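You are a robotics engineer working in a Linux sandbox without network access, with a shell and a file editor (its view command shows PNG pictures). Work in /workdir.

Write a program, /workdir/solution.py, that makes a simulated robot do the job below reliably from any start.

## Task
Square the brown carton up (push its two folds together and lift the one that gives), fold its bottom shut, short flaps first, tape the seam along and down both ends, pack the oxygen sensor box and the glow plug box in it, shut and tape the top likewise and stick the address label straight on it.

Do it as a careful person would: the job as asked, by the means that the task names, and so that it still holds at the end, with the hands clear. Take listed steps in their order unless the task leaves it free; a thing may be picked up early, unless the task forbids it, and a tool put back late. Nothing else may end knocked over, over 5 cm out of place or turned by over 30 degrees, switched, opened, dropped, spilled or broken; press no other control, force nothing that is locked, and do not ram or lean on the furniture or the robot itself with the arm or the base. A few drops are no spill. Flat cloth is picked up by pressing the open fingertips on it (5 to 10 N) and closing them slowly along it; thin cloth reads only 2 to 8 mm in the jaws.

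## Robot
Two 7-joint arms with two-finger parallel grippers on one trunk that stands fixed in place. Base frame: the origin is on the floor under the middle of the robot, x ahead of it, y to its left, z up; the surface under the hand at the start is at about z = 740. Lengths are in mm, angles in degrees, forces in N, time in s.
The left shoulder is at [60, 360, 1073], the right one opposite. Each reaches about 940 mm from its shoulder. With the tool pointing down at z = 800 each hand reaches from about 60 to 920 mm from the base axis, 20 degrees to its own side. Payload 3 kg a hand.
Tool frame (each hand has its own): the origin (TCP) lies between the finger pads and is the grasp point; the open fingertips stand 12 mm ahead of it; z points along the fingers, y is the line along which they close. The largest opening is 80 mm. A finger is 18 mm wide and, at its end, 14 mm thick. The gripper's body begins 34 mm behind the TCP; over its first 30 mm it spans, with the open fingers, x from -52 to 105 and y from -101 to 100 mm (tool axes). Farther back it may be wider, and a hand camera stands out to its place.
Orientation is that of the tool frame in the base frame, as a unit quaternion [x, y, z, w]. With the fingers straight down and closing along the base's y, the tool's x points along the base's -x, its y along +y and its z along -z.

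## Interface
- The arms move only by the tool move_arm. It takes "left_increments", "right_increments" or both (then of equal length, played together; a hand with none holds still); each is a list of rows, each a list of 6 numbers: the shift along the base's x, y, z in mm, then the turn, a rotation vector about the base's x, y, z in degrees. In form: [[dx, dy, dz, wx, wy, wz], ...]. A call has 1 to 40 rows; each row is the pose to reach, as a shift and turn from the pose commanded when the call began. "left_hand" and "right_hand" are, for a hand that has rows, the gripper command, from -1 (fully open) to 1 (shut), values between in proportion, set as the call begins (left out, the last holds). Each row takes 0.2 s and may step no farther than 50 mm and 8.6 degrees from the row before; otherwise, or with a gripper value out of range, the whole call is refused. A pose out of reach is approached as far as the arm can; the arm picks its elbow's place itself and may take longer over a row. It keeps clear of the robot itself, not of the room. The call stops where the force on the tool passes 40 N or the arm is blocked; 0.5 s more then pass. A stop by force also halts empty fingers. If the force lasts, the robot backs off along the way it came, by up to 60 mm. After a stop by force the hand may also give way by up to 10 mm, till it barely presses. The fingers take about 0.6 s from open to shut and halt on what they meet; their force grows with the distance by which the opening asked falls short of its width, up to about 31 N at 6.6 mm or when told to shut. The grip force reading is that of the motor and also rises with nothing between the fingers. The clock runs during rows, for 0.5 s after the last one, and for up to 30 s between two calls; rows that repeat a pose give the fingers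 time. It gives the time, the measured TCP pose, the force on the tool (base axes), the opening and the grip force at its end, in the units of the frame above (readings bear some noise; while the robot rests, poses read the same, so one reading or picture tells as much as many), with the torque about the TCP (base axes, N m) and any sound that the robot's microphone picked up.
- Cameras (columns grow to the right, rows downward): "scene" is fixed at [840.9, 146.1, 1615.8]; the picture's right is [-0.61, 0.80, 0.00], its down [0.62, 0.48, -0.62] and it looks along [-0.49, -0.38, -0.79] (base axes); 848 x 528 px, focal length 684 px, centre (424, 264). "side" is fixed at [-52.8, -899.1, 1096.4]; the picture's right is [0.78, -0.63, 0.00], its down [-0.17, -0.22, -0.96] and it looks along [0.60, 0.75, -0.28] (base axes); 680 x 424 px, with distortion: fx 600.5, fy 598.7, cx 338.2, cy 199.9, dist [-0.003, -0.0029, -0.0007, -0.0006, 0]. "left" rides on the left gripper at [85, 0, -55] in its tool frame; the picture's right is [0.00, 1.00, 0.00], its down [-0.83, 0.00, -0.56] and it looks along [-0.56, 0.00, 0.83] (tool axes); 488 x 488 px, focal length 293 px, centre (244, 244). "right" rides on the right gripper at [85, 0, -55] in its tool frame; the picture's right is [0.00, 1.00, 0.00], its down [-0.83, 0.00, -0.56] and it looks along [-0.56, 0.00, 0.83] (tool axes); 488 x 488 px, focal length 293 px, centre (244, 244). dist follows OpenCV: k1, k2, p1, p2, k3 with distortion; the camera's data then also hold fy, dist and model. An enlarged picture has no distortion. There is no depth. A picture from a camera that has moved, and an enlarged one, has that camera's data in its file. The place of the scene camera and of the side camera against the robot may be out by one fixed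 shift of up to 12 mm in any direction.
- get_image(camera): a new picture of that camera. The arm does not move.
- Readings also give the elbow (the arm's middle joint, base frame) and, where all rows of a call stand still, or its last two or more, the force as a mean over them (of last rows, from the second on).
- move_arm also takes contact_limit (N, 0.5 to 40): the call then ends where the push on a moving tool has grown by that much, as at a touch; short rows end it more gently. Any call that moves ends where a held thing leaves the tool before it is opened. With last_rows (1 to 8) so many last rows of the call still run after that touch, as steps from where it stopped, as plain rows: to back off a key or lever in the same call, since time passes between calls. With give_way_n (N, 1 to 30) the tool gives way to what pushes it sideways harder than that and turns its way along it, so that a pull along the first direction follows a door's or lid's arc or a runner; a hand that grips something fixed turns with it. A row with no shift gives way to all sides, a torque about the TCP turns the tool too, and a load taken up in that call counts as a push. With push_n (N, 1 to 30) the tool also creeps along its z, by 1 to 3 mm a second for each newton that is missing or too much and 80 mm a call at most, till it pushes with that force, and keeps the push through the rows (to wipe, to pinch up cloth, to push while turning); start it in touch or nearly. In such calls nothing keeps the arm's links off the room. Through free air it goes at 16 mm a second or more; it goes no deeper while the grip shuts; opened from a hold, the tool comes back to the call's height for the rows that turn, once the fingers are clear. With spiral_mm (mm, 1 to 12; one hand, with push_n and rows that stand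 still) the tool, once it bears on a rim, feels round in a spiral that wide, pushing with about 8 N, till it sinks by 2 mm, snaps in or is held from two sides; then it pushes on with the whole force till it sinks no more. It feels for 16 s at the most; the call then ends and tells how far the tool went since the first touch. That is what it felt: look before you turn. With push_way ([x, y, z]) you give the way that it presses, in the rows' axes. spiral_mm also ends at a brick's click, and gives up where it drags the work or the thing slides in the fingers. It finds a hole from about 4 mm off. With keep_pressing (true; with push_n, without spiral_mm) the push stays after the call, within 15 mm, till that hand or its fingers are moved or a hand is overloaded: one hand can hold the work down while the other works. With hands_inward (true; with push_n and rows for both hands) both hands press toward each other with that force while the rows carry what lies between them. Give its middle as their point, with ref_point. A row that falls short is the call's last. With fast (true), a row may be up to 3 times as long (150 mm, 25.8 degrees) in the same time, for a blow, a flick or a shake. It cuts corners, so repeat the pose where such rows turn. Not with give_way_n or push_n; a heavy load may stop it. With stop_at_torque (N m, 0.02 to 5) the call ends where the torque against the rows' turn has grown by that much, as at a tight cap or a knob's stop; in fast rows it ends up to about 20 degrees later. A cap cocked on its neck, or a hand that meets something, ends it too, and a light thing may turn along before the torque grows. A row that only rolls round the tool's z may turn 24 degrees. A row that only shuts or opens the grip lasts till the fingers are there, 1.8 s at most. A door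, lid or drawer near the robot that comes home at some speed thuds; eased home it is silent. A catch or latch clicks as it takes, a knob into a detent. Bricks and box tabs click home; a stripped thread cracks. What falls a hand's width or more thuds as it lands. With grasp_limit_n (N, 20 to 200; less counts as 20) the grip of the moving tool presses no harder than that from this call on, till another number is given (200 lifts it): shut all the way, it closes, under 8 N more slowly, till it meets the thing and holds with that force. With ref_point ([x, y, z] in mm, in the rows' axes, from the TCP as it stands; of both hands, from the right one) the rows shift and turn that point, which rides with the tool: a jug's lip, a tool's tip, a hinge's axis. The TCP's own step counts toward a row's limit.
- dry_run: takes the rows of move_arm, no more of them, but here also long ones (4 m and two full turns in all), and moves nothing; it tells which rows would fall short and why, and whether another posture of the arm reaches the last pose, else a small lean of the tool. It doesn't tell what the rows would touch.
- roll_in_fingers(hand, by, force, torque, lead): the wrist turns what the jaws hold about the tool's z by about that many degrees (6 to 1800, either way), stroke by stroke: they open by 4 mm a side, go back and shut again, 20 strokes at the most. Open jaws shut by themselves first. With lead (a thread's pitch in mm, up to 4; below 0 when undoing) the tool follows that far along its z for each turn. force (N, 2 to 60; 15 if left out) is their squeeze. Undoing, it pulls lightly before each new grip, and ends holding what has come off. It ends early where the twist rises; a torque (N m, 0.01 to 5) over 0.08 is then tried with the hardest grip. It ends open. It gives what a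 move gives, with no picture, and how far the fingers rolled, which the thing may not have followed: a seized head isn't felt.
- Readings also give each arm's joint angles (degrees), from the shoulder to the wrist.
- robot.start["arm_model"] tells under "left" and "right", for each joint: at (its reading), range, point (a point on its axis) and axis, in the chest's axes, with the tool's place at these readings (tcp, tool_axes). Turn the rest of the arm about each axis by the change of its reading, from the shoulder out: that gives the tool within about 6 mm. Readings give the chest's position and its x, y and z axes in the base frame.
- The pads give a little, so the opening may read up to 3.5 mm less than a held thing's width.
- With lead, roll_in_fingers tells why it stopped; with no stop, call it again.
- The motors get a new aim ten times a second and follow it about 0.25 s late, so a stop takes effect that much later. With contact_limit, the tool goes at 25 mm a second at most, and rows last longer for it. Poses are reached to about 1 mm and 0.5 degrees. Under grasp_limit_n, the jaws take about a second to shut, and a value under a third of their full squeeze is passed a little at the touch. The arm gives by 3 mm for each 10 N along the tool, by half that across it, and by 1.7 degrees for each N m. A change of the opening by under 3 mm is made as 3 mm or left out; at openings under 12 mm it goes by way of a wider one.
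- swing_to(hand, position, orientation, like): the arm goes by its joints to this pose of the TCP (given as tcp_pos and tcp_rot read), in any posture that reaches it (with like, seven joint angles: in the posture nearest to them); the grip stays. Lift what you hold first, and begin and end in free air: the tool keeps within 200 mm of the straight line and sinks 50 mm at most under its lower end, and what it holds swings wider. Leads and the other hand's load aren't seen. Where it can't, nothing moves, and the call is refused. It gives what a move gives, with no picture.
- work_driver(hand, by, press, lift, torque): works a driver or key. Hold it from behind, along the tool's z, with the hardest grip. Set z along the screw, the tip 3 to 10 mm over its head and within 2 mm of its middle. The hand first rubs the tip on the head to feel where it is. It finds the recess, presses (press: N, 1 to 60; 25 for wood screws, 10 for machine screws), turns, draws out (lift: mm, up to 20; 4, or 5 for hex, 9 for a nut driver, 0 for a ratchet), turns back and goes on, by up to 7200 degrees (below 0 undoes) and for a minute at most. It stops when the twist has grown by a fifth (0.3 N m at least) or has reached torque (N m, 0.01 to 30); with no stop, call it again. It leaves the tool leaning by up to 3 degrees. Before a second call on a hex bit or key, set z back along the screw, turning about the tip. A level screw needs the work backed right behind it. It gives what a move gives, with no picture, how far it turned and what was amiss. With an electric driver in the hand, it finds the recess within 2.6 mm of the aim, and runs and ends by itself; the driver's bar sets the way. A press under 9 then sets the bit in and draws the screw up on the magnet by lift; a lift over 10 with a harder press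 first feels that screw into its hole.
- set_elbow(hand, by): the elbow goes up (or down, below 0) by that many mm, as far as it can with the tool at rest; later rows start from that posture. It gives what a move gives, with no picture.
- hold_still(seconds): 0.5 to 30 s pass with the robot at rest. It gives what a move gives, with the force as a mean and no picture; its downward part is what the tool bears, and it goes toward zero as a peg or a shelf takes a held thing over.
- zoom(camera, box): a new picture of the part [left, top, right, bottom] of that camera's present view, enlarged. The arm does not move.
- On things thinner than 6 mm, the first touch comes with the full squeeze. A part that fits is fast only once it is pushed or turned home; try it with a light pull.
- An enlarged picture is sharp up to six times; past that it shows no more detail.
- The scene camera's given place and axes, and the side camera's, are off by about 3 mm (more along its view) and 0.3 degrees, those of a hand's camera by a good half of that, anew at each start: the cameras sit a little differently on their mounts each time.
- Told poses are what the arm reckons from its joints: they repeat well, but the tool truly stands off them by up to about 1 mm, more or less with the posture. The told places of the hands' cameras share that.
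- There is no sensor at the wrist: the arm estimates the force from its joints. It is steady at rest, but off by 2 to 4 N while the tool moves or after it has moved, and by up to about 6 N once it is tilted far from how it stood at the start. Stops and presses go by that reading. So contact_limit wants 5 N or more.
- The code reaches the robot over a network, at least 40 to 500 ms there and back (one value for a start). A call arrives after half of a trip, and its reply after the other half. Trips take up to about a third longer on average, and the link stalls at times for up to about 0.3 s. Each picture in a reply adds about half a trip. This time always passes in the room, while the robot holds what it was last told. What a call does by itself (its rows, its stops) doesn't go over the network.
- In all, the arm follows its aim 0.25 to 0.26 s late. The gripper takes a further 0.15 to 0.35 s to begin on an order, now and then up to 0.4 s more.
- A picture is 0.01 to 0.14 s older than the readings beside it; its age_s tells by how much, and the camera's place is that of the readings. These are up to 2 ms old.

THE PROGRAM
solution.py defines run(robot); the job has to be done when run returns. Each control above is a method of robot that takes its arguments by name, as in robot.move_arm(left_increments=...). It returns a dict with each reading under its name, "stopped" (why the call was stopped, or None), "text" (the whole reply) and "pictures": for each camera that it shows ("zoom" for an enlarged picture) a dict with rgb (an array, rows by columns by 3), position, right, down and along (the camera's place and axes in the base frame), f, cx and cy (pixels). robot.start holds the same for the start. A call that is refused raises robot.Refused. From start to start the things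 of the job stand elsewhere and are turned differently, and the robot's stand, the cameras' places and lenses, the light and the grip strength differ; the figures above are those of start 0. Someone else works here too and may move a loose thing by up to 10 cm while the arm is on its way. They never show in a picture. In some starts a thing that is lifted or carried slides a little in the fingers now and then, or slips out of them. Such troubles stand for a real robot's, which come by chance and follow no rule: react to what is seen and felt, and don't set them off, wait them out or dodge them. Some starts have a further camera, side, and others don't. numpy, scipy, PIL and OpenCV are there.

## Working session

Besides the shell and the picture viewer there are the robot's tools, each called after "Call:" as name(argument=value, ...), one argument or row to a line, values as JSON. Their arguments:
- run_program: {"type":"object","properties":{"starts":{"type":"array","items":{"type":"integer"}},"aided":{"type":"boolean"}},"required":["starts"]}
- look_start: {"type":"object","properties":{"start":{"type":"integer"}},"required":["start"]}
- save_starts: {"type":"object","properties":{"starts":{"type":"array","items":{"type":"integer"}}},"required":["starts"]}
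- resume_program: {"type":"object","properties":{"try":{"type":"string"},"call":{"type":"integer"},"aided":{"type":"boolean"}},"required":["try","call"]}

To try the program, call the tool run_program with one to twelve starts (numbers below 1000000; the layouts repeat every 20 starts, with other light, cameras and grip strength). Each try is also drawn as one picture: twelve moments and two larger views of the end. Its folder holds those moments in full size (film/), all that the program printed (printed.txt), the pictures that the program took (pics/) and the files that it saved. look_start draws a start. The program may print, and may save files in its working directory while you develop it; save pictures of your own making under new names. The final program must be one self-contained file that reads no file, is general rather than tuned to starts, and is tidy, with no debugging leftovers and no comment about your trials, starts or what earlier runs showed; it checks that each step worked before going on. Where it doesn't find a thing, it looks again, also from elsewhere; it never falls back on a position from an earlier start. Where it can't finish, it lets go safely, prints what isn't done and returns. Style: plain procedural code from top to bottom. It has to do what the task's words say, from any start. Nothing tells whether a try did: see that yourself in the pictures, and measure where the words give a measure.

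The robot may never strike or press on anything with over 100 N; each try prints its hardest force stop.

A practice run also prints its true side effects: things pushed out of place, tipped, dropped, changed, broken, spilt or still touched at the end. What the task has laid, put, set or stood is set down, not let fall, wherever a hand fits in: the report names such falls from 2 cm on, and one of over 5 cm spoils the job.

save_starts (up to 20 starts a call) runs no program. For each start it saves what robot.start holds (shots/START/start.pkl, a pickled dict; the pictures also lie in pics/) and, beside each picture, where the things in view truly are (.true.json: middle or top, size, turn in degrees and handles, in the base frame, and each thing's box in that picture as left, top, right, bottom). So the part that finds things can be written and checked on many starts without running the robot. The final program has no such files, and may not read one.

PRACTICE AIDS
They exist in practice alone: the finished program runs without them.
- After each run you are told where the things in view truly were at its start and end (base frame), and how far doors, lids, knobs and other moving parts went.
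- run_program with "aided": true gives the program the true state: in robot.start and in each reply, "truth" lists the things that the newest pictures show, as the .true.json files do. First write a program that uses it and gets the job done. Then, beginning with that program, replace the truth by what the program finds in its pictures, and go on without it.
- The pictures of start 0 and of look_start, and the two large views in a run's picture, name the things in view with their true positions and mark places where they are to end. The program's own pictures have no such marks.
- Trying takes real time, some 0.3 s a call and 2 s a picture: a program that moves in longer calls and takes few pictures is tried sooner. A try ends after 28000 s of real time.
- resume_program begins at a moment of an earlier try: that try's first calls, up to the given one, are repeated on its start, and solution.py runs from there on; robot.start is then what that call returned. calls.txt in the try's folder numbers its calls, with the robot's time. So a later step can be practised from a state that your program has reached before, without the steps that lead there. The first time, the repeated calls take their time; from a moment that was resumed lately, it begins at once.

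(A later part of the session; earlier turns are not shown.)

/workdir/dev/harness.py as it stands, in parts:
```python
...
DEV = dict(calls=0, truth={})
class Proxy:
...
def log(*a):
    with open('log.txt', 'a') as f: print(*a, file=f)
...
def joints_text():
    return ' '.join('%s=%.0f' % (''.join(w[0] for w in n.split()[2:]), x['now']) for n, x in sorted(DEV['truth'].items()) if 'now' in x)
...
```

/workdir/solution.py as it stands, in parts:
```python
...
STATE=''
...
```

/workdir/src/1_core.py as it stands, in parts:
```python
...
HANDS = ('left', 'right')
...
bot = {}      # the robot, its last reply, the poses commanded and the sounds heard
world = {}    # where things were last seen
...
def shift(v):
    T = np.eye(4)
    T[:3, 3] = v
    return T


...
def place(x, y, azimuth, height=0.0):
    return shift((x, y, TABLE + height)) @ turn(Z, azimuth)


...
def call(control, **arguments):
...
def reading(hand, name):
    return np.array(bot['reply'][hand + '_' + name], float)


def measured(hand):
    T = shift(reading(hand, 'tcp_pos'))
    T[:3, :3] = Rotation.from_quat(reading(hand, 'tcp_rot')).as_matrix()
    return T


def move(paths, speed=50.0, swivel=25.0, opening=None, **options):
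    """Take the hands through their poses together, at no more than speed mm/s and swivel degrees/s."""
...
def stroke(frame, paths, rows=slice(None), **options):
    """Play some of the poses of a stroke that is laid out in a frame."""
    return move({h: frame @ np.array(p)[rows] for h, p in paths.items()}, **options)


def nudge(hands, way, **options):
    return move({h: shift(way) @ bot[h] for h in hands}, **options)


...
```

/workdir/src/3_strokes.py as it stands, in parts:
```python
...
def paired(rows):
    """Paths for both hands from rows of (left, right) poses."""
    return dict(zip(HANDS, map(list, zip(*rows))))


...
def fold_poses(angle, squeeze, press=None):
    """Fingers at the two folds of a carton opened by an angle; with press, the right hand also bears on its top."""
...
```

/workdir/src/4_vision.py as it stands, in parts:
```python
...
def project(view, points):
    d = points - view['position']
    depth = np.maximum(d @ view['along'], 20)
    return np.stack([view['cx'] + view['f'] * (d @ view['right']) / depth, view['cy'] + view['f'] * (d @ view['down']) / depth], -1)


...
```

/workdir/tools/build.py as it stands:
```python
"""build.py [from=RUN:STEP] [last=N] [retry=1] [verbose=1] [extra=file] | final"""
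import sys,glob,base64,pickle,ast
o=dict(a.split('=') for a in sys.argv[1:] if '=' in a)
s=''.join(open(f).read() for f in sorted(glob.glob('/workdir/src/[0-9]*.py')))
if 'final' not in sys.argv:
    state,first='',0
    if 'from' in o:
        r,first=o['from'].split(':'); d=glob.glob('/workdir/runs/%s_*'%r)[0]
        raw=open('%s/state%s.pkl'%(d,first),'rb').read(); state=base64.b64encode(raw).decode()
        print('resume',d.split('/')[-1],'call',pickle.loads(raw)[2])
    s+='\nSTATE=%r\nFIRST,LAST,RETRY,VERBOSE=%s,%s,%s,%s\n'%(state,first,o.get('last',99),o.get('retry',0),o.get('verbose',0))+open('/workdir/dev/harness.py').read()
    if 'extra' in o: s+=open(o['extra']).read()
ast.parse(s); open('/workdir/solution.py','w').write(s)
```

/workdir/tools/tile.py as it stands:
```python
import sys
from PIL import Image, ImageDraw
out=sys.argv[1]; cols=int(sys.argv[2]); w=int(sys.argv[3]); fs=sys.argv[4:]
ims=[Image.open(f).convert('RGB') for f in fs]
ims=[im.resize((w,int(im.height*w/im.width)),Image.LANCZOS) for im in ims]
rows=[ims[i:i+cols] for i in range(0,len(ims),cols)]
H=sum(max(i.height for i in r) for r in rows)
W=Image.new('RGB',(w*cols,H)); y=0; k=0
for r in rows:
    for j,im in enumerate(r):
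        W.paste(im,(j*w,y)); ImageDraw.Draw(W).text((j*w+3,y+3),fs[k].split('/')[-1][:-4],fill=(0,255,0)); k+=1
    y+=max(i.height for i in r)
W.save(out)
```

Call:
run_program(
  starts=[5],
  aided=true,
)

```text
start 5: the program ran to its end; ended at 73 s after 37 calls; force stops 1, the hardest at 42 N; side effects: order carton right is still touched; order carton left is still touched; picture: runs/050_start5/film.png
truly, at the start (base frame, mm): brown carton middle [447.0, -182.0, 742.0], turned -97.0 degrees; oxygen sensor box middle [285.0, 34.0, 760.0], turned 179.0 degrees; brown carton inside top [402.0, -176.0, 828.0], turned -97.0 degrees; glow plug box middle [319.0, 108.0, 757.0], turned -166.0 degrees; address label middle [485.0, 40.0, 815.0], turned -90.0 degrees; label feeder middle [511.0, 40.0, 777.0], turned -90.0 degrees; brown carton back top flap middle [519.0, -362.0, 752.0], turned to 0.0 degrees (shut 90.0, open 0.0); brown carton back wall middle [425.0, -350.0, 752.0], turned to 178.0 degrees (shut 90.0, open 0.0); brown carton right top flap middle [510.0, -396.0, 745.0], turned to -0.0 degrees (shut 90.0, open 0.0); brown carton right wall middle [421.0, -385.0, 745.0], turned to 2.0 degrees (shut 90.0, open 0.0); brown carton back bottom flap middle [332.0, -338.0, 752.0], turned to 0.0 degrees (shut 90.0, open 0.0); leaflet middle [769.0, -300.0, 873.0], turned -90.0 degrees; brown carton front top flap middle [540.0, -193.0, 742.0], turned to 0.0 degrees (shut 90.0, open 0.0); brown carton right bottom flap middle [332.0, -374.0, 745.0], turned to -0.0 degrees (shut 90.0, open 0.0); brown carton left top flap middle [540.0, -158.0, 749.0], turned to 0.0 degrees (shut 90.0, open 0.0); brown carton left wall middle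 [451.0, -147.0, 749.0], turned to 2.0 degrees (shut 90.0, open 0.0)
truly, at the end (base frame, mm): brown carton middle [425.0, -286.0, 742.0], turned -77.0 degrees; oxygen sensor box middle [285.0, 34.0, 760.0], turned 179.0 degrees; brown carton inside top [381.0, -296.0, 828.0], turned -77.0 degrees; glow plug box middle [319.0, 108.0, 757.0], turned -166.0 degrees; address label middle [485.0, 40.0, 815.0], turned -90.0 degrees; brown carton left wall middle [400.0, -181.0, 828.0], turned to 80.4 degrees (shut 90.0, open 0.0); brown carton right wall middle [455.0, -419.0, 827.0], turned to 80.4 degrees (shut 90.0, open 0.0); brown carton back wall middle [431.0, -314.0, 913.0], turned to 99.6 degrees (shut 90.0, open 0.0); brown carton left top flap middle [488.0, -161.0, 828.0], turned to 0.0 degrees (shut 90.0, open 0.0); brown carton left bottom flap middle [313.0, -202.0, 828.0], turned to 0.1 degrees (shut 90.0, open 0.0); brown carton right top flap middle [543.0, -399.0, 827.0], turned to -0.0 degrees (shut 90.0, open 0.0); brown carton right bottom flap middle [368.0, -439.0, 827.0], turned to -0.0 degrees (shut 90.0, open 0.0); brown carton back top flap middle [522.0, -293.0, 913.0], turned to 0.0 degrees (shut 90.0, open 0.0); brown carton back bottom flap middle [340.0, -335.0, 913.0], turned to 0.0 degrees (shut 90.0, open 0.0); brown carton front top flap middle [516.0, -265.0, 742.0], turned to 0.0 degrees (shut 90.0, open 0.0); brown carton front bottom flap middle [333.0, -308.0, 742.0], turned to 0.0 degrees (shut 90.0, open 0.0)
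truly, parts that move: brown carton back top flap turns from 90 (shut) to 0 (open) degrees: 0 at the start, 0 to 0 on the way, 0 at the end; brown carton back wall turns from 90 (shut) to 0 (open) degrees: 178 at the start, 97.1 to 178 on the way, 99.6 at the end; brown carton right top flap turns from 90 (shut) to 0 (open) degrees: -0 at the start, -0 to -0 on the way, -0 at the end; brown carton right wall turns from 90 (shut) to 0 (open) degrees: 2 at the start, 2 to 83 on the way, 80.4 at the end; brown carton back bottom flap turns from 90 (shut) to 0 (open) degrees: 0 at the start, 0 to 0 on the way, 0 at the end; brown carton front top flap turns from 90 (shut) to 0 (open) degrees: 0 at the start, 0 to 0 on the way, 0 at the end; brown carton right bottom flap turns from 90 (shut) to 0 (open) degrees: -0 at the start, -0 to -0 on the way, -0 at the end; brown carton left top flap turns from 90 (shut) to 0 (open) degrees: 0 at the start, 0 to 0 on the way, 0 at the end
FAILED 1 square the carton Trouble('stopped in row 5 (right hand): the force on the tool passed its limit at 42 N (the readings are from after the stop); the commanded pose is now the measured one')
```

```bash
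cd /workdir; cat > tools/lg.sh <<'EOF'
#!/bin/sh
# lg.sh RUN [grep-pattern]
d=$(ls -d /workdir/runs/$1* | head -1)
grep -v -e 'rehearse' -e '^  File' -e '^    ' -e Traceback $d/log.txt | sed -e 's/\. */ /g' -e 's/\[ */[/g' -e 's/ \]/]/g' -e 's/  */ /g' -e 's/-0 /0 /g' | cut -c1-${W:-170}
EOF
cat > tools/lg.sh <<'EOF'
#!/bin/sh
d=$(ls -d /workdir/runs/$1* | head -1)
grep -v -e 'rehearse' -e '^  File' -e '^    ' -e Traceback $d/log.txt | sed -E -e 's/\.( |\])/\1/g' -e 's/\[ */[/g' -e 's/  */ /g' -e 's/-0( |\])/0\1/g' | cut -c1-${W:-170}
EOF
chmod +x tools/lg.sh; tools/lg.sh 050 | tail -42; grep -c . runs/050_start5/log.txt; grep rehearse runs/050_start5/log.txt | tr '\n' ';'
```

```text
 fit [771 -300 0] q0.64 0.4s
 fit [285.4 35.2 -1.5] q0.98 0.2s
 fit [318.8 110.5 13.2] q0.92 0.3s
 edge (np.int64(184), np.float64(0.0))
 tape gun [385.2 -633.3 10.2] true None None
 feeder [509.7 40.6 0 ] true [511.0, 40.0, 777.0] -90.0
 leaflet [771 -300 0] true [769.0, -300.0, 873.0] -90.0
 oxygen sensor box [285.4 35.2 -1.5] true [285.0, 34.0, 760.0] 179.0
 glow plug box [318.8 110.5 13.3] true [319.0, 108.0, 757.0] -166.0
 fit [446.4 -181.2 83 ] q0.97 0.4s
STEP 1 square the carton call 10 t 9.0
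 #11 swing L[428 -76 1053] F[0 -2 1] o80 R[540 -460 1220] F[1 -1 0] o80 
 #12 swing L[428 -76 1053] F[-1 -3 0] o80 R[500 -274 1053] F[1 0 0] o80 
 #13 move_ L[428 -76 1053] F[-2 -2 0] o80 R[499 -274 1053] F[2 0 -1] o80 
 fit [445.4 -183.7 83 1.2] q0.97 0.2s
 carton [445.4 -183.7 83 ] [1.2] true front [447.0, -182.0, 742.0] yaw -97.0 tilt 0 mid [436 -266 747] bbf=0 btf=0 bw=178 fbf=0 ftf=0 lbf=0 ltf=0 lw=2 rbf=0 rtf=0 rw=2
 place [400 -205 105] 3s
 #16 swing L[428 -76 1053] F[-1 -1 0] o80 R[425 -347 952] F[2 0 0] o80 
 #17 swing L[444 -189 952] F[-1 1 0] o80 R[425 -348 952] F[1 -1 0] o80 
 #18 move_ L[445 -189 952] F[0 1 0] o80 R[425 -347 952] F[0 -2 1] o80 
 #19 move_ L[445 -189 812] F[0 0 1] o80 R[425 -348 812] F[1 0 1] o80 
 #20 move_ L[445 -189 768] F[-1 -1 0] o80 R[426 -347 768] F[0 0 0] o80 
 #21 move_ L[445 -189 764] F[-2 2 10] o80 R[426 -348 766] F[-3 0 11] o80 
 #22 move_ L[445 -189 764] F[0 0 8] o80 R[426 -348 766] F[-2 0 9] o80 
 #23 move_ L[404 -209 764] F[2 -1 4] o80 R[443 -363 766] F[1 2 6] o80 
 #24 move_ L[400 -210 950] F[-3 0 0] o80 R[442 -366 950] F[-1 1 0] o80 
 #25 swing L[454 -112 1053] F[-2 -2 -1] o80 R[442 -366 950] F[0 0 -1] o80 
 #26 swing L[454 -112 1052] F[-1 -2 1] o80 R[382 -310 1052] F[1 -1 0] o80 
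 #27 move_ L[454 -113 1053] F[-2 -1 1] o80 R[381 -310 1052] F[0 0 0] o80 
 fit [404.8 -202.5 103 0.8] q0.98 0.2s
 carton [404.8 -202.5 103 ] [0.8] true front [404.0, -201.0, 742.0] yaw -77.0 tilt 0 mid [423 -283.5 747 ] bbf=0 btf=0 bw=178 fbf=0 ftf=0 lbf=0 ltf=0 lw=2 rbf=0 rtf=0 rw=
 #30 swing L[374 -70 954] F[-1 -1 -1] o80 R[381 -310 1053] F[1 1 2] o80 
 #31 swing L[374 -70 954] F[-2 -1 -1] o80 R[474 -501 954] F[0 0 -1] o80 
 #32 move_ L[374 -70 955] F[-2 -2 -2] o80 R[474 -500 955] F[0 0 0] o80 
 #33 move_ L[374 -70 824] F[-1 0 1] o40 R[474 -500 824] F[2 -1 1] o40 
 #34 move_ L[375 -70 754] F[-2 -1 2] o40 R[474 -500 754] F[-1 -1 1] o40 
 #35 move_ L[376 -78 755] F[-5 15 6] o40 R[472 -493 756] F[4 -16 -1] o40 
 #36 move_ L[387 -124 757] F[-2 8 7] o40 R[457 -429 925] F[2 -7 4] o40 
 #37 move_ L[388 -127 756] F[-1 4 1] o40 R[460 -438 921] F[2 -2 3] o40 ['stopped in row 5 (right hand): the force on the tool passed its limit at 42 N (the readings are f
FAILED 1 square the carton Trouble('stopped in row 5 (right hand): the force on the tool passed its limit at 42 N (the readings are from after the stop); the commanded po
<run_path>.Trouble: stopped in row 5 (right hand): the force on the tool passed its limit at 42 N (the readings are from after the stop); the commanded pose is now the me

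73
  rehearse n1 best 0.3;  rehearse n1 best 0.2;  rehearse n64 best 0.3;  rehearse n1 best 0.3;  rehearse n247 best 0.5;  rehearse n99 best 0.1;  rehearse n94 best 0.7;  rehearse n1 best 0.4;  rehearse n64 best 0.3;  rehearse n1 best 0.3;  rehearse n1 best 1.0;
```

View /workdir/runs/050_start5/film.png

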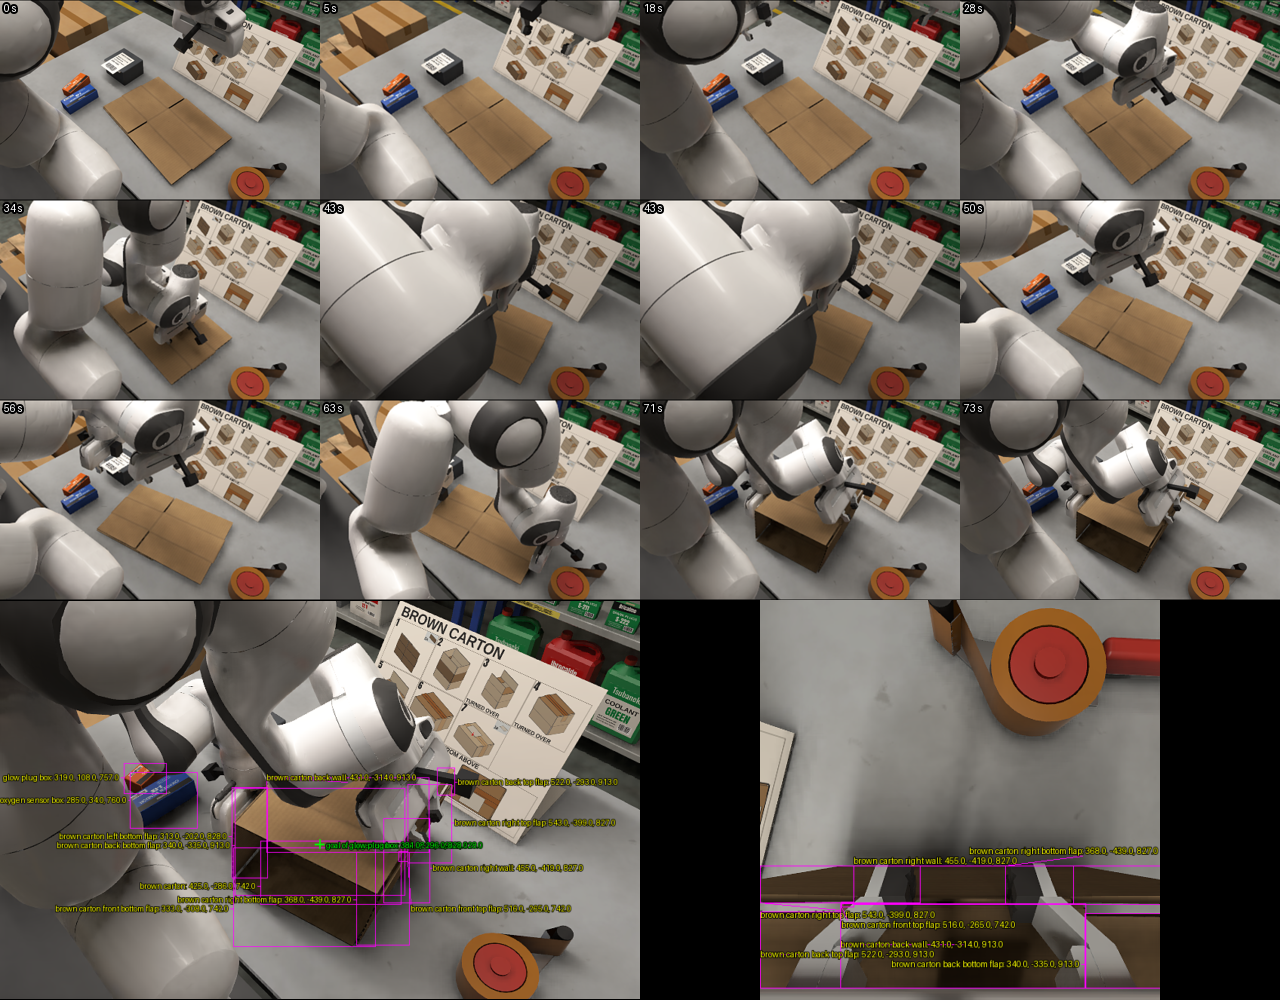

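```bash
cd /workdir; ls dev; cat dev/sq.py; grep -l "135" dev/e*.py; for r in runs/0{16,17,18,19,20,21}*; do echo $r; tail -25 $r/solution.py | grep -n -i -e 135 -e press | head -5; done
```

```text
armdata.py
body.py
common.py
e1.py
e10.py
e11.py
e12.py
e13.py
e14.py
e15.py
e16.py
e17.py
e18.py
e19.py
e2.py
e20.py
e21.py
e22.py
e23.py
e3.py
e4.py
e5.py
e6.py
e7.py
e8.py
e9.py
flap.py
flip.py
gun.py
harness.py
kin.py
lib.py
off.py
sq.py
x_collect.py
def sq_left(O,s,a,tau,inward):
    ar=np.radians(a); t=np.radians(tau)
    n=V(-np.sin(ar),np.cos(ar))
    zt=-1.5
    sl=-3.5*np.sin(ar)
    for bx,bz in ((43,58),(43,93)):
        b=V(bx*np.cos(t)-bz*np.sin(t),bx*np.sin(t)+bz*np.cos(t))
        if a>30: sl=min(sl,((zt+18*np.sin(t)+b[1])*n[1]-3.5)/-n[0]-b[0])
    RL=frame(-Z*np.cos(t)+s*np.sin(t),-s)
    return O+s*(sl+inward)+Z*(zt+18*np.sin(t))-RL@V(-9,0,12),RL
def sq_right(O,s,a,tau,inward,down):
    ar=np.radians(a); t=np.radians(tau)
    H=V(240+170*np.cos(ar),170*np.sin(ar))
    out=V(np.cos(t),np.sin(t)); f=V(np.sin(t),-np.cos(t)); n=V(np.sin(ar),-np.cos(ar))
    lam=max(3.5*n@out,3.5*out[1])
    if a>90: lam=max(lam,(3.5-7.4*f@n)/(out@n))
    T=H+7.4*f+(lam-inward)*out
    RR=frame(s*f[0]+Z*f[1],s)
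    return O+s*T[0]+Z*(T[1]-down)-RR@V(-9,0,12),RR
def sq_poses(O,s,a,gap=0):
    pre=np.interp(a,[2,8,20,40],[6,6,3,0.7])-gap
    O=O+s*np.interp(a,[15,85],[0,150])
    return (sq_left(O,s,a,np.interp(a,[45,75],[0,12]),pre),
            sq_right(O,s,a,np.interp(a,[25,85],[0,32]),pre,np.interp(a,[70,95],[0,2.0])))
dev/e16.py
dev/e4.py
runs/016_start4
runs/017_start4
runs/018_start4
runs/019_start4
runs/020_start4
runs/021_start4
```

```bash
cd /workdir; cat dev/e4.py; cat dev/e3.py | tail -25; for r in 009 010 011 012; do echo $r; tail -12 runs/${r}_*/printed.txt | cut -c1-200; done 2>/dev/null | head -60
```

```text
def run(robot):
    begin(robot)
    s=-Y; O=V(370,-45,743.5)
    S['left'],S['right']=sq_poses(O,s,98)
    O=O+s*150
    P=lambda a,d: sq_right(O,s,a,32,0.7,d)
    go('right',P(98,5)); line('press')
    shift('left',(0,30,10)); line('lo')
    prev=98
    for a in (110,):
        go('right',*[P(b,5) for b in np.linspace(prev,a,7)[1:]],step=8); line('a%d'%a); prev=a
    shift('left',(0,100,200)); line('lo')
    for a in (125,140,150):
        go('right',*[P(b,3) for b in np.linspace(prev,a,7)[1:]],step=8); line('a%d'%a); prev=a
    snap('scene','a',at=(370,-300,800),size=450)
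    wait(1)
    for a in (135,120,110,100,90,80):
        go('right',*[P(b,-2 if a<125 else 1) for b in np.linspace(prev,a,4)[1:]],step=8); line('b%d'%a); prev=a
    shift('right',(0,-30,50)); line('off')
    wait(20); line('20s')
    snap('scene','rel',at=(370,-300,800),size=450)
def run(robot):
    begin(robot)
    P=V(450,100,1000)
    go('left',(P,frame(-Z,-X)),opening=40)
    go('right',view_pose(P+V(0,0,60),Y,X,420)); report('r')
    snap('right','side',at=P+V(0,0,80),size=300)
    print(json.dumps([np.asarray(a).tolist() for a in measured('left')]))
    go('left',(P,frame(-Z,-Y)),opening=0)
    snap('right','front',at=P+V(0,0,80),size=300)
    snap('right','tips',at=P+V(0,0,20),size=110)
    print(json.dumps([np.asarray(a).tolist() for a in measured('left')]))
    go('left',(P,frame(-Z,-Y)),opening=80)
    snap('right','open',at=P+V(0,0,20),size=200)
009
a90 Fl [0.6 2.8 3.2] Fr [-1.9 -2.5  2. ] a 90.2 [370.0, -260.0, 742.0] 0 -90.0
a100 Fl [-1.   6.1 -0.5] Fr [-1.4 -6.   3.3] a 89.6 [370.0, -257.0, 767.0] 12 -90.0
a110 Fl [-0.2  3.1 -0.5] Fr [-1.3 -2.1  3.5] a 110.3 [371.0, -257.0, 744.0] 1 -90.0
a118 Fl [ 0.   1.9 -0.6] Fr [-3.3 -1.9  2.6] a 116.8 [370.0, -250.0, 746.0] 2 -90.0
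back110 Fl [0.  0.4 0.8] Fr [-2.5 -0.6  1.6] a 100.8 [371.0, -233.0, 742.0] 0 -90.0
back100 Fl [-0.4  0.3  0.6] Fr [-1.1  0.6  0.2] a 88.7 [371.0, -227.0, 742.0] 0 -90.0
back90 Fl [-0.3  0.5  0.7] Fr [-1.   1.   1.9] a 78.8 [371.0, -226.0, 742.0] 0 -90.0
back80 Fl [-0.4  0.4  0.6] Fr [-1.7 -0.7  2. ] a 66.9 [371.0, -226.0, 742.0] 0 -90.0
back70 Fl [-0.4  0.3  0.7] Fr [-2.8  2.8  0.4] a 51.9 [371.0, -226.0, 742.0] 0 -90.0
off Fl [-0.5  0.4  0.2] Fr [-1.9  1.4 -0.6] a 51.9 [371.0, -226.0, 742.0] 0 -90.0
off Fl [0.2 0.  0. ] Fr [-2.5  1.1 -0.2] a 51.9 [371.0, -226.0, 742.0] 0 -90.0
20s Fl [0.3 0.1 0. ] Fr [-2.5  1.1 -0.2] a 51.9 [371.0, -226.0, 742.0] 0 -90.0
010
r Fl [-0.6  0.5  0.7] Fr [-1.9  0.   1.5] a 109.9 [370.0, -247.0, 742.0] 0 -90.0
r Fl [-0.6  0.4  0.7] Fr [-2.7 -1.3  1.2] a 105.2 [370.0, -247.0, 742.0] 0 -90.0
r Fl [-0.6  0.4  0.7] Fr [-2.8 -2.   1.9] a 100.5 [370.0, -247.0, 742.0] 0 -90.0
r Fl [-0.2  0.6  0.7] Fr [-2.5 -0.1  2.5] a 95.7 [370.0, -246.0, 742.0] 0 -90.0
r Fl [-0.2  0.3  0.7] Fr [-2.1  0.1  0.8] a 91.0 [370.0, -246.0, 742.0] 0 -90.0
r Fl [-0.2  0.4  0.7] Fr [-2.4  1.2 -1.4] a 85.1 [370.0, -245.0, 742.0] 0 -90.0
r Fl [-0.6  0.5  0.9] Fr [-1.7  1.7  0.5] a 64.8 [370.0, -245.0, 742.0] 0 -90.0
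r Fl [-0.7  0.7  1. ] Fr [-0.9  0.2  0.5] a 61.5 [370.0, -245.0, 742.0] 0 -90.0
off Fl [0.4 1.3 0.8] Fr [-2.2  0.2  0.3] a 61.5 [370.0, -245.0, 742.0] 0 -90.0
free Fl [-0.1  1.5  0.8] Fr [-2.3  0.   0.4] a 61.5 [370.0, -245.0, 742.0] 0 -90.0
free Fl [0.1 1.5 0.7] Fr [-2.2  0.1  0.5] a 61.5 [370.0, -245.0, 742.0] 0 -90.0
free Fl [0.  1.5 0.6] Fr [-2.2  0.1  0.4] a 61.5 [370.0, -245.0, 742.0] 0 -90.0
011
lo Fl [0.7 0.1 0.2] Fr [-0.8 -1.1  2.7] a 98.0 [371.0, -314.0, 742.0] 0 -90.0
lo Fl [0.9 0.3 0.8] Fr [-1.1  0.1  0.5] a 33.8 [371.0, -223.0, 742.0] 0 -90.0
a110 Fl [0.6 0.2 1.4] Fr [-1.   1.2  0.6] a 33.8 [371.0, -223.0, 742.0] 0 -90.0
a125 Fl [-0.5 -0.2  1.5] Fr [-2.3 -1.6 -0.2] a 33.8 [371.0, -223.0, 742.0] 0 -90.0
a140 Fl [-0.4 -0.3  1.3] Fr [-1.2  0.4  1.1] a 33.8 [371.0, -223.0, 742.0] 0 -90.0
back125 Fl [-0.7  0.   1.4] Fr [-3.2  3.  -1.8] a 33.8 [371.0, -223.0, 742.0] 0 -90.0
back110 Fl [-0.8  0.4  1. ] Fr [-3.1  0.9 -1.7] a 33.8 [371.0, -223.0, 742.0] 0 -90.0
back100 Fl [-0.9  0.3  1.1] Fr [-2.2  0.7 -1. ] a 33.8 [371.0, -223.0, 742.0] 0 -90.0
back90 Fl [-0.3  0.8  0.8] Fr [-1.6  0.7 -1. ] a 33.8 [371.0, -223.0, 742.0] 0 -90.0
back80 Fl [-0.3  1.   0.9] Fr [-1.1  0.8 -0.8] a 33.8 [371.0, -223.0, 742.0] 0 -90.0
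off Fl [0.  0.8 0.9] Fr [-2.4  0.3  1.1] a 33.8 [371.0, -223.0, 742.0] 0 -90.0
20s Fl [0.1 1.  1. ] Fr [-2.4  0.2  0.9] a 33.8 [371.0, -223.0, 742.0] 0 -90.0
012
a125 Fl [-1.5  0.2  0.9] Fr [ 0.  -0.7 -0.5] a 117.7 [371.0, -287.0, 742.0] 0 -90.0
a140 Fl [-0.5  0.8  1.1] Fr [-1.4 -0.7  1.9] a 132.4 [371.0, -283.0, 742.0] 0 -90.0
  stopped: stopped in row 6 (right hand): the force on the tool passed its limit at 54 N (the readings are from after the stop); the commanded pose is now the measured one
a150 Fl [-0.3  0.7  0.1] Fr [-0.6 -1.3  5.2] a 135.0 [372.0, -272.0, 742.0] 0 -90.0
b135 Fl [ 0.3  0.6 -0.7] Fr [-2.9 -0.4 -0.1] a 126.4 [370.0, -279.0, 742.0] 0 -90.0
b120 Fl [ 0.6  0.9 -0.2] Fr [-1.5  0.5 -1.4] a 109.3 [370.0, -279.0, 742.0] 0 -90.0
b110 Fl [ 0.6  0.7 -0.2] Fr [-1.4  0.3 -0.7] a 98.9 [370.0, -279.0, 742.0] 0 -90.0
b100 Fl [0.5 0.7 0.2] Fr [-3.2  0.1  0.3] a 90.5 [370.0, -279.0, 742.0] 0 -90.0
b90 Fl [0.8 0.6 0.7] Fr [-0.9  0.7 -1. ] a 90.3 [370.0, -279.0, 742.0] 0 -90.0
b80 Fl [0.6 0.6 0.7] Fr [-0.6  0.4 -1.4] a 90.3 [370.0, -279.0, 742.0] 0 -90.0
off Fl [0.9 1.  0.8] Fr [-2.6  1.  -0.7] a 90.3 [370.0, -279.0, 742.0] 0 -90.0
20s Fl [0.6 1.1 0.6] Fr [-2.8  1.6 -1. ] a 90.3 [370.0, -279.0, 742.0] 0 -90.0
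```

```bash
cd /workdir; cat >> dev/harness.py <<'EOF'
def enter(robot):
    b, w, DEV['calls'] = pickle.loads(base64.b64decode(STATE)); bot.update(b); world.update(w); bot['robot'] = Proxy(robot)
    if 'left_tcp_pos' in robot.start: bot['reply'] = robot.start
    else: call('hold_still', seconds=0.5)
    for h in HANDS: bot[h] = measured(h)
def show(tag='', names=('lw',)):
    t = DEV['truth'].get('brown carton', {})
    log(tag, 'front', t.get('centre'), t.get('yaw'), 'tilt', t.get('tilt'), [w for w in joints_text().split() if w.split('=')[0] in names])
def zoom_at(cam, at, size, name):
    v = call('get_image', camera=cam)['pictures'][cam]; c = project(v, np.array(at, float)); r = size * v['f'] / ((at - v['position']) @ v['along']) / 2
    z = call('zoom', camera=cam, box=[int(max(0, c[0] - r)), int(max(0, c[1] - r)), int(min(v['rgb'].shape[1], c[0] + r)), int(min(v['rgb'].shape[0], c[1] + r))])
    cv2.imwrite(name + '.png', z['pictures']['zoom']['rgb'][..., ::-1])
EOF
cat > dev/x.py <<'EOF'
def run(robot):
    enter(robot)
    frame=place(404.8,-202.5,103)
    bot['left'],bot['right']=[frame@T for T in fold_poses(86,0.7)]
    call('get_image',camera='scene'); show('start')
    zoom_at('side',frame[:3,3]+frame[:3,0]*-150+Z*130,420,'z0')
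    T=bot['right']
    for d in (3,6,9,12,15,18):
        try: move({'right':[T@shift(Z*d)]*3},speed=20)
        except Trouble as e: log(e); break
        show(d)
        if reading('right','force')[2]>15: break
    zoom_at('side',frame[:3,3]+frame[:3,0]*-150+Z*130,420,'z1')
EOF
python3 tools/build.py from=050:1 extra=dev/x.py
```

```text
resume 050_start5 call 10
```

Call:
resume_program(
  try="050_start5",
  call=36,
  aided=true,
)

```text
start 5: the program ran to its end; ended at 75 s after 7 calls; force stops 0; side effects: order carton right is still touched; order carton left is still touched; picture: runs/051_start5/film.png
truly, at the start (base frame, mm): brown carton middle [447.0, -182.0, 742.0], turned -97.0 degrees; oxygen sensor box middle [285.0, 34.0, 760.0], turned 179.0 degrees; brown carton inside top [402.0, -176.0, 828.0], turned -97.0 degrees; glow plug box middle [319.0, 108.0, 757.0], turned -166.0 degrees; address label middle [485.0, 40.0, 815.0], turned -90.0 degrees; label feeder middle [511.0, 40.0, 777.0], turned -90.0 degrees; brown carton back top flap middle [519.0, -362.0, 752.0], turned to 0.0 degrees (shut 90.0, open 0.0); brown carton back wall middle [425.0, -350.0, 752.0], turned to 178.0 degrees (shut 90.0, open 0.0); brown carton right top flap middle [510.0, -396.0, 745.0], turned to -0.0 degrees (shut 90.0, open 0.0); brown carton right wall middle [421.0, -385.0, 745.0], turned to 2.0 degrees (shut 90.0, open 0.0); brown carton back bottom flap middle [332.0, -338.0, 752.0], turned to 0.0 degrees (shut 90.0, open 0.0); leaflet middle [769.0, -300.0, 873.0], turned -90.0 degrees; brown carton front top flap middle [540.0, -193.0, 742.0], turned to 0.0 degrees (shut 90.0, open 0.0); brown carton right bottom flap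 middle [332.0, -374.0, 745.0], turned to -0.0 degrees (shut 90.0, open 0.0); brown carton left top flap middle [540.0, -158.0, 749.0], turned to 0.0 degrees (shut 90.0, open 0.0); brown carton left wall middle [451.0, -147.0, 749.0], turned to 2.0 degrees (shut 90.0, open 0.0)
truly, at the end (base frame, mm): brown carton middle [424.0, -286.0, 742.0], turned -77.0 degrees; oxygen sensor box middle [285.0, 34.0, 760.0], turned 179.0 degrees; glow plug box middle [319.0, 108.0, 757.0], turned -166.0 degrees; address label middle [485.0, 40.0, 815.0], turned -90.0 degrees; brown carton left wall middle [400.0, -179.0, 828.0], turned to 82.1 degrees (shut 90.0, open 0.0); brown carton right wall middle [454.0, -416.0, 828.0], turned to 82.1 degrees (shut 90.0, open 0.0); brown carton back wall middle [430.0, -309.0, 914.0], turned to 97.9 degrees (shut 90.0, open 0.0); brown carton left top flap middle [487.0, -159.0, 828.0], turned to 0.0 degrees (shut 90.0, open 0.0); brown carton left bottom flap middle [312.0, -199.0, 828.0], turned to 0.1 degrees (shut 90.0, open 0.0); brown carton right top flap middle [542.0, -396.0, 827.0], turned to -0.0 degrees (shut 90.0, open 0.0); brown carton right bottom flap middle [367.0, -437.0, 827.0], turned to -0.0 degrees (shut 90.0, open 0.0); brown carton back top flap middle [521.0, -288.0, 914.0], turned to 0.0 degrees (shut 90.0, open 0.0); brown carton back bottom flap middle [338.0, -330.0, 914.0], turned to 0.0 degrees (shut 90.0, open 0.0); brown carton front top flap middle [516.0, -265.0, 742.0], turned to 0.0 degrees (shut 90.0, open 0.0); brown carton front bottom flap middle [333.0, -307.0, 742.0], turned to 0.0 degrees (shut 90.0, open 0.0); label feeder middle [511.0, 40.0, 777.0], turned -90.0 degrees
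truly, parts that move: brown carton back top flap turns from 90 (shut) to 0 (open) degrees: 0 at the start, 0 to 0 on the way, 0 at the end; brown carton back wall turns from 90 (shut) to 0 (open) degrees: 178 at the start, 97 to 178 on the way, 97.9 at the end; brown carton right top flap turns from 90 (shut) to 0 (open) degrees: -0 at the start, -0 to -0 on the way, -0 at the end; brown carton right wall turns from 90 (shut) to 0 (open) degrees: 2 at the start, 2 to 83 on the way, 82.1 at the end; brown carton back bottom flap turns from 90 (shut) to 0 (open) degrees: 0 at the start, 0 to 0 on the way, 0 at the end; brown carton front top flap turns from 90 (shut) to 0 (open) degrees: 0 at the start, 0 to 0 on the way, 0 at the end; brown carton right bottom flap turns from 90 (shut) to 0 (open) degrees: -0 at the start, -0 to -0 on the way, -0 at the end; brown carton left top flap turns from 90 (shut) to 0 (open) degrees: 0 at the start, 0 to 0 on the way, 0 at the end
```

```bash
cd /workdir; tools/lg.sh 051; python3 tools/tile.py out/t.png 2 600 runs/051_start5/z0.png runs/051_start5/z1.png
```

```text
start front [424.0, -286.0, 742.0] -77.0 tilt 0 ['lw=83']
 #14 move_ L[388 -124 756] F[-1 7 6] o40 R[457 -430 925] F[0 -7 12] o40 
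3 front [424.0, -286.0, 742.0] -77.0 tilt 0 ['lw=83']
 #15 move_ L[387 -124 756] F[0 6 5] o40 R[458 -431 924] F[0 -6 18] o40 
6 front [424.0, -286.0, 742.0] -77.0 tilt 0 ['lw=82']
```

View /workdir/out/t.png

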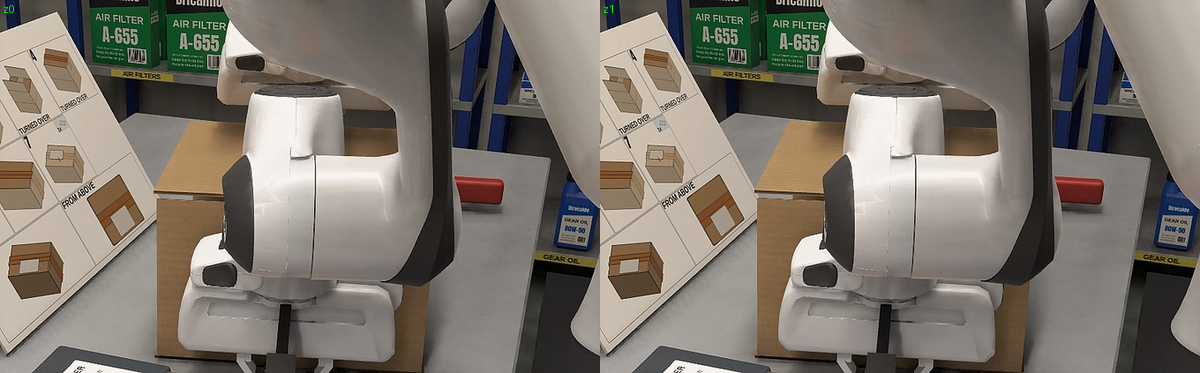

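```bash
cd /workdir; head -8 runs/012_start4/printed.txt | cut -c1-150; cat > dev/x.py <<'EOF'
def run(robot):
    enter(robot)
    T=measured('right')
    zoom_at('scene',T[:3,3],200,'z0')
    zoom_at('right',T[:3,3]+T[:3,1]*25,70,'z1')
EOF
python3 tools/build.py from=050:1 extra=dev/x.py
```

```text
press Fl [-0.5  5.8  2.8] Fr [-0.9 -2.2  6. ] a 99.1 [370.0, -316.0, 742.0] 0 -90.0
lo Fl [0.  0.6 0.1] Fr [-0.7 -0.5  3.3] a 97.9 [370.0, -311.0, 742.0] 0 -90.0
a110 Fl [ 0.1  4.3 -1.7] Fr [-2.5 -4.8  1.3] a 106.3 [370.0, -297.0, 743.0] 1 -90.0
lo Fl [-0.9  0.5  0.2] Fr [-2.3 -0.5  0.9] a 104.4 [370.0, -293.0, 742.0] 0 -90.0
a125 Fl [-1.5  0.2  0.9] Fr [ 0.  -0.7 -0.5] a 117.7 [371.0, -287.0, 742.0] 0 -90.0
a140 Fl [-0.5  0.8  1.1] Fr [-1.4 -0.7  1.9] a 132.4 [371.0, -283.0, 742.0] 0 -90.0
  stopped: stopped in row 6 (right hand): the force on the tool passed its limit at 54 N (the readings are from after the stop); the commanded pose is
a150 Fl [-0.3  0.7  0.1] Fr [-0.6 -1.3  5.2] a 135.0 [372.0, -272.0, 742.0] 0 -90.0
resume 050_start5 call 10
```

Call:
resume_program(
  try="050_start5",
  call=36,
)

```text
start 5: the program ran to its end; ended at 72 s after 4 calls; force stops 0; side effects: order carton right is still touched; order carton left is still touched; picture: runs/052_start5/film.png
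truly, at the start (base frame, mm): brown carton middle [447.0, -182.0, 742.0], turned -97.0 degrees; oxygen sensor box middle [285.0, 34.0, 760.0], turned 179.0 degrees; brown carton inside top [402.0, -176.0, 828.0], turned -97.0 degrees; glow plug box middle [319.0, 108.0, 757.0], turned -166.0 degrees; address label middle [485.0, 40.0, 815.0], turned -90.0 degrees; label feeder middle [511.0, 40.0, 777.0], turned -90.0 degrees; brown carton back top flap middle [519.0, -362.0, 752.0], turned to 0.0 degrees (shut 90.0, open 0.0); brown carton back wall middle [425.0, -350.0, 752.0], turned to 178.0 degrees (shut 90.0, open 0.0); brown carton right top flap middle [510.0, -396.0, 745.0], turned to -0.0 degrees (shut 90.0, open 0.0); brown carton right wall middle [421.0, -385.0, 745.0], turned to 2.0 degrees (shut 90.0, open 0.0); brown carton back bottom flap middle [332.0, -338.0, 752.0], turned to 0.0 degrees (shut 90.0, open 0.0); leaflet middle [769.0, -300.0, 873.0], turned -90.0 degrees; brown carton front top flap middle [540.0, -193.0, 742.0], turned to 0.0 degrees (shut 90.0, open 0.0); brown carton right bottom flap middle [332.0, -374.0, 745.0], turned to -0.0 degrees (shut 90.0, open 0.0); brown carton left top flap middle [540.0, -158.0, 749.0], turned to 0.0 degrees (shut 90.0, open 0.0); brown carton left wall middle [451.0, -147.0, 749.0], turned to 2.0 degrees (shut 90.0, open 0.0)
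truly, at the end (base frame, mm): brown carton middle [424.0, -286.0, 742.0], turned -77.0 degrees; oxygen sensor box middle [285.0, 34.0, 760.0], turned 179.0 degrees; glow plug box middle [319.0, 108.0, 757.0], turned -166.0 degrees; address label middle [485.0, 40.0, 815.0], turned -90.0 degrees; brown carton left wall middle [399.0, -177.0, 828.0], turned to 83.0 degrees (shut 90.0, open 0.0); brown carton right wall middle [454.0, -415.0, 828.0], turned to 83.0 degrees (shut 90.0, open 0.0); brown carton back wall middle [429.0, -306.0, 914.0], turned to 97.0 degrees (shut 90.0, open 0.0); brown carton left top flap middle [487.0, -157.0, 828.0], turned to 0.0 degrees (shut 90.0, open 0.0); brown carton left bottom flap middle [312.0, -198.0, 828.0], turned to 0.1 degrees (shut 90.0, open 0.0); brown carton right bottom flap middle [366.0, -435.0, 828.0], turned to -0.0 degrees (shut 90.0, open 0.0); brown carton right top flap middle [541.0, -395.0, 828.0], turned to -0.0 degrees (shut 90.0, open 0.0); brown carton back bottom flap middle [337.0, -327.0, 914.0], turned to 0.0 degrees (shut 90.0, open 0.0); brown carton back top flap middle [520.0, -285.0, 914.0], turned to 0.0 degrees (shut 90.0, open 0.0); brown carton front top flap middle [516.0, -265.0, 742.0], turned to 0.0 degrees (shut 90.0, open 0.0); brown carton front bottom flap middle [333.0, -307.0, 742.0], turned to 0.0 degrees (shut 90.0, open 0.0); label feeder middle [511.0, 40.0, 777.0], turned -90.0 degrees
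truly, parts that move: brown carton back top flap turns from 90 (shut) to 0 (open) degrees: 0 at the start, 0 to 0 on the way, 0 at the end; brown carton back wall turns from 90 (shut) to 0 (open) degrees: 178 at the start, 97 to 178 on the way, 97 at the end; brown carton right top flap turns from 90 (shut) to 0 (open) degrees: -0 at the start, -0 to -0 on the way, -0 at the end; brown carton right wall turns from 90 (shut) to 0 (open) degrees: 2 at the start, 2 to 83 on the way, 83 at the end; brown carton back bottom flap turns from 90 (shut) to 0 (open) degrees: 0 at the start, 0 to 0 on the way, 0 at the end; brown carton front top flap turns from 90 (shut) to 0 (open) degrees: 0 at the start, 0 to 0 on the way, 0 at the end; brown carton right bottom flap turns from 90 (shut) to 0 (open) degrees: -0 at the start, -0 to -0 on the way, -0 at the end; brown carton left top flap turns from 90 (shut) to 0 (open) degrees: 0 at the start, 0 to 0 on the way, 0 at the end
```

```bash
cd /workdir; python3 tools/tile.py out/t.png 2 600 runs/052_start5/z0.png runs/052_start5/z1.png
```

```text
(no output)
```

View /workdir/out/t.png

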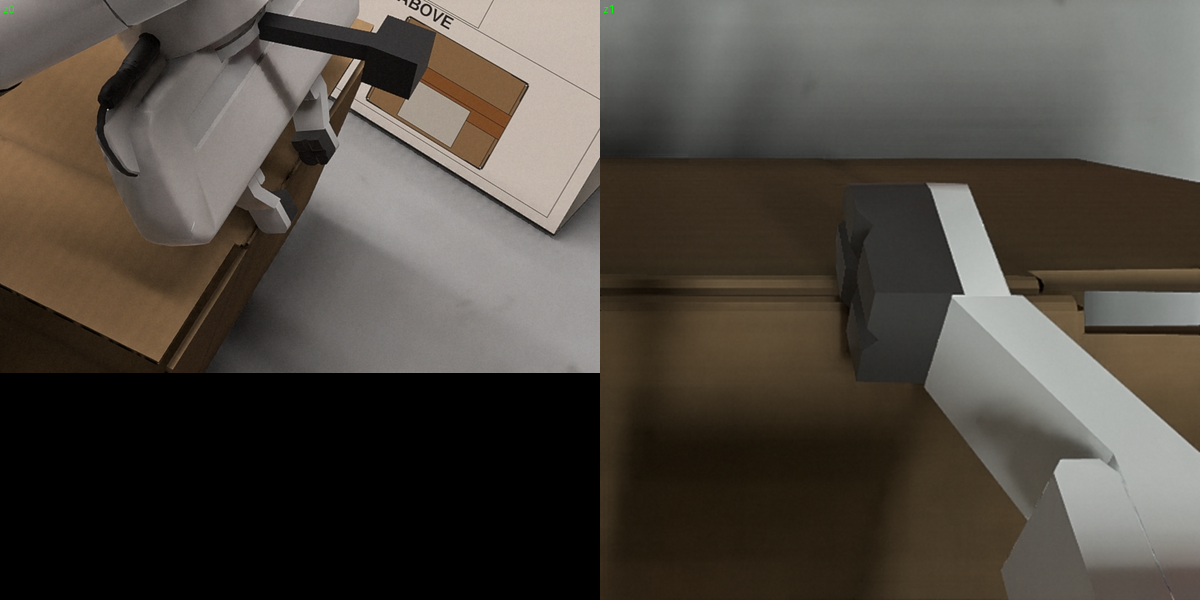

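```bash
cd /workdir
cat > dev/x.py <<'EOF'
def run(robot):
    enter(robot)
    frame=place(404.8,-202.5,103)
    bot['left'],bot['right']=[frame@T for T in fold_poses(86,0.7)]
    stroke(frame,paired([fold_poses(a,0.7) for a in (90,95)]),speed=30); show('95')
    nudge(['right'],Z*0,push_n=14); show('push')
    nudge(['right'],Z*0,push_n=14); show('push')
    L=bot['left']
    move({'left':[frame@shift(X*15+Z*5)@np.linalg.inv(frame)@L]},speed=20); show('left off')
    move({'left':[frame@shift(w)@np.linalg.inv(frame)@L for w in ((30,0,90),(110,0,240))]},speed=100); show('left away')
    for a0,a1 in ((95,110),(110,125),(125,138)):
        p0=frame@fold_poses(a0,0.7)[1]
        move({'right':[shift((frame@fold_poses(a,0.7)[1]-p0)[:3,3])@bot['right'] for a in np.linspace(a0,a1,4)[1:]]},speed=35,push_n=14); show(a1)
    R=bot['right']; x=frame[:3,0]
    for w in (Z*15-x*5,Z*50-x*60,Z*70-x*130,Z*160-x*170):
        move({'right':[shift(w)@R]},speed=50); show('back')
    call('hold_still',seconds=10); call('get_image',camera='scene'); show('end')
EOF
python3 tools/build.py from=050:1 extra=dev/x.py
```

```text
resume 050_start5 call 10
```

Call:
resume_program(
  try="050_start5",
  call=36,
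  aided=true,
)

```text
start 5: the program ran to its end; ended at 105 s after 14 calls; force stops 0; side effects: none; picture: runs/053_start5/film.png
truly, at the start (base frame, mm): brown carton middle [447.0, -182.0, 742.0], turned -97.0 degrees; oxygen sensor box middle [285.0, 34.0, 760.0], turned 179.0 degrees; brown carton inside top [402.0, -176.0, 828.0], turned -97.0 degrees; glow plug box middle [319.0, 108.0, 757.0], turned -166.0 degrees; address label middle [485.0, 40.0, 815.0], turned -90.0 degrees; label feeder middle [511.0, 40.0, 777.0], turned -90.0 degrees; brown carton back top flap middle [519.0, -362.0, 752.0], turned to 0.0 degrees (shut 90.0, open 0.0); brown carton back wall middle [425.0, -350.0, 752.0], turned to 178.0 degrees (shut 90.0, open 0.0); brown carton right top flap middle [510.0, -396.0, 745.0], turned to -0.0 degrees (shut 90.0, open 0.0); brown carton right wall middle [421.0, -385.0, 745.0], turned to 2.0 degrees (shut 90.0, open 0.0); brown carton back bottom flap middle [332.0, -338.0, 752.0], turned to 0.0 degrees (shut 90.0, open 0.0); leaflet middle [769.0, -300.0, 873.0], turned -90.0 degrees; brown carton front top flap middle [540.0, -193.0, 742.0], turned to 0.0 degrees (shut 90.0, open 0.0); brown carton right bottom flap middle [332.0, -374.0, 745.0], turned to -0.0 degrees (shut 90.0, open 0.0); brown carton left top flap middle [540.0, -158.0, 749.0], turned to 0.0 degrees (shut 90.0, open 0.0); brown carton left wall middle [451.0, -147.0, 749.0], turned to 2.0 degrees (shut 90.0, open 0.0)
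truly, at the end (base frame, mm): brown carton middle [405.0, -207.0, 742.0], turned -77.0 degrees; oxygen sensor box middle [285.0, 34.0, 760.0], turned 179.0 degrees; brown carton inside top [362.0, -217.0, 828.0], turned -77.0 degrees; glow plug box middle [319.0, 108.0, 757.0], turned -166.0 degrees; address label middle [485.0, 40.0, 815.0], turned -90.0 degrees; red tape gun middle [384.0, -636.0, 769.0], turned 10.0 degrees; brown carton right wall middle [452.0, -406.0, 752.0], turned to 6.9 degrees (shut 90.0, open 0.0); brown carton back wall middle [444.0, -371.0, 766.0], turned to 173.1 degrees (shut 90.0, open 0.0); brown carton right top flap middle [539.0, -386.0, 752.0], turned to -0.0 degrees (shut 90.0, open 0.0); brown carton right bottom flap middle [364.0, -426.0, 752.0], turned to -0.0 degrees (shut 90.0, open 0.0); brown carton back top flap middle [535.0, -350.0, 766.0], turned to 0.0 degrees (shut 90.0, open 0.0); brown carton back bottom flap middle [352.0, -392.0, 766.0], turned to 0.0 degrees (shut 90.0, open 0.0); label feeder middle [511.0, 40.0, 777.0], turned -90.0 degrees; brown carton left wall middle [397.0, -172.0, 756.0], turned to 6.9 degrees (shut 90.0, open 0.0); brown carton left top flap middle [485.0, -151.0, 756.0], turned to 0.0 degrees (shut 90.0, open 0.0); brown carton left bottom flap middle [310.0, -192.0, 756.0], turned to 0.1 degrees (shut 90.0, open 0.0)
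truly, parts that move: brown carton back top flap turns from 90 (shut) to 0 (open) degrees: 0 at the start, 0 to 0 on the way, 0 at the end; brown carton back wall turns from 90 (shut) to 0 (open) degrees: 178 at the start, 87 to 178 on the way, 173.1 at the end; brown carton right top flap turns from 90 (shut) to 0 (open) degrees: -0 at the start, -0 to -0 on the way, -0 at the end; brown carton right wall turns from 90 (shut) to 0 (open) degrees: 2 at the start, 2 to 93 on the way, 6.9 at the end; brown carton back bottom flap turns from 90 (shut) to 0 (open) degrees: 0 at the start, 0 to 0 on the way, 0 at the end; brown carton front top flap turns from 90 (shut) to 0 (open) degrees: 0 at the start, 0 to 0 on the way, 0 at the end; brown carton right bottom flap turns from 90 (shut) to 0 (open) degrees: -0 at the start, -0 to -0 on the way, -0 at the end; brown carton left top flap turns from 90 (shut) to 0 (open) degrees: 0 at the start, 0 to 0 on the way, 0 at the end
```

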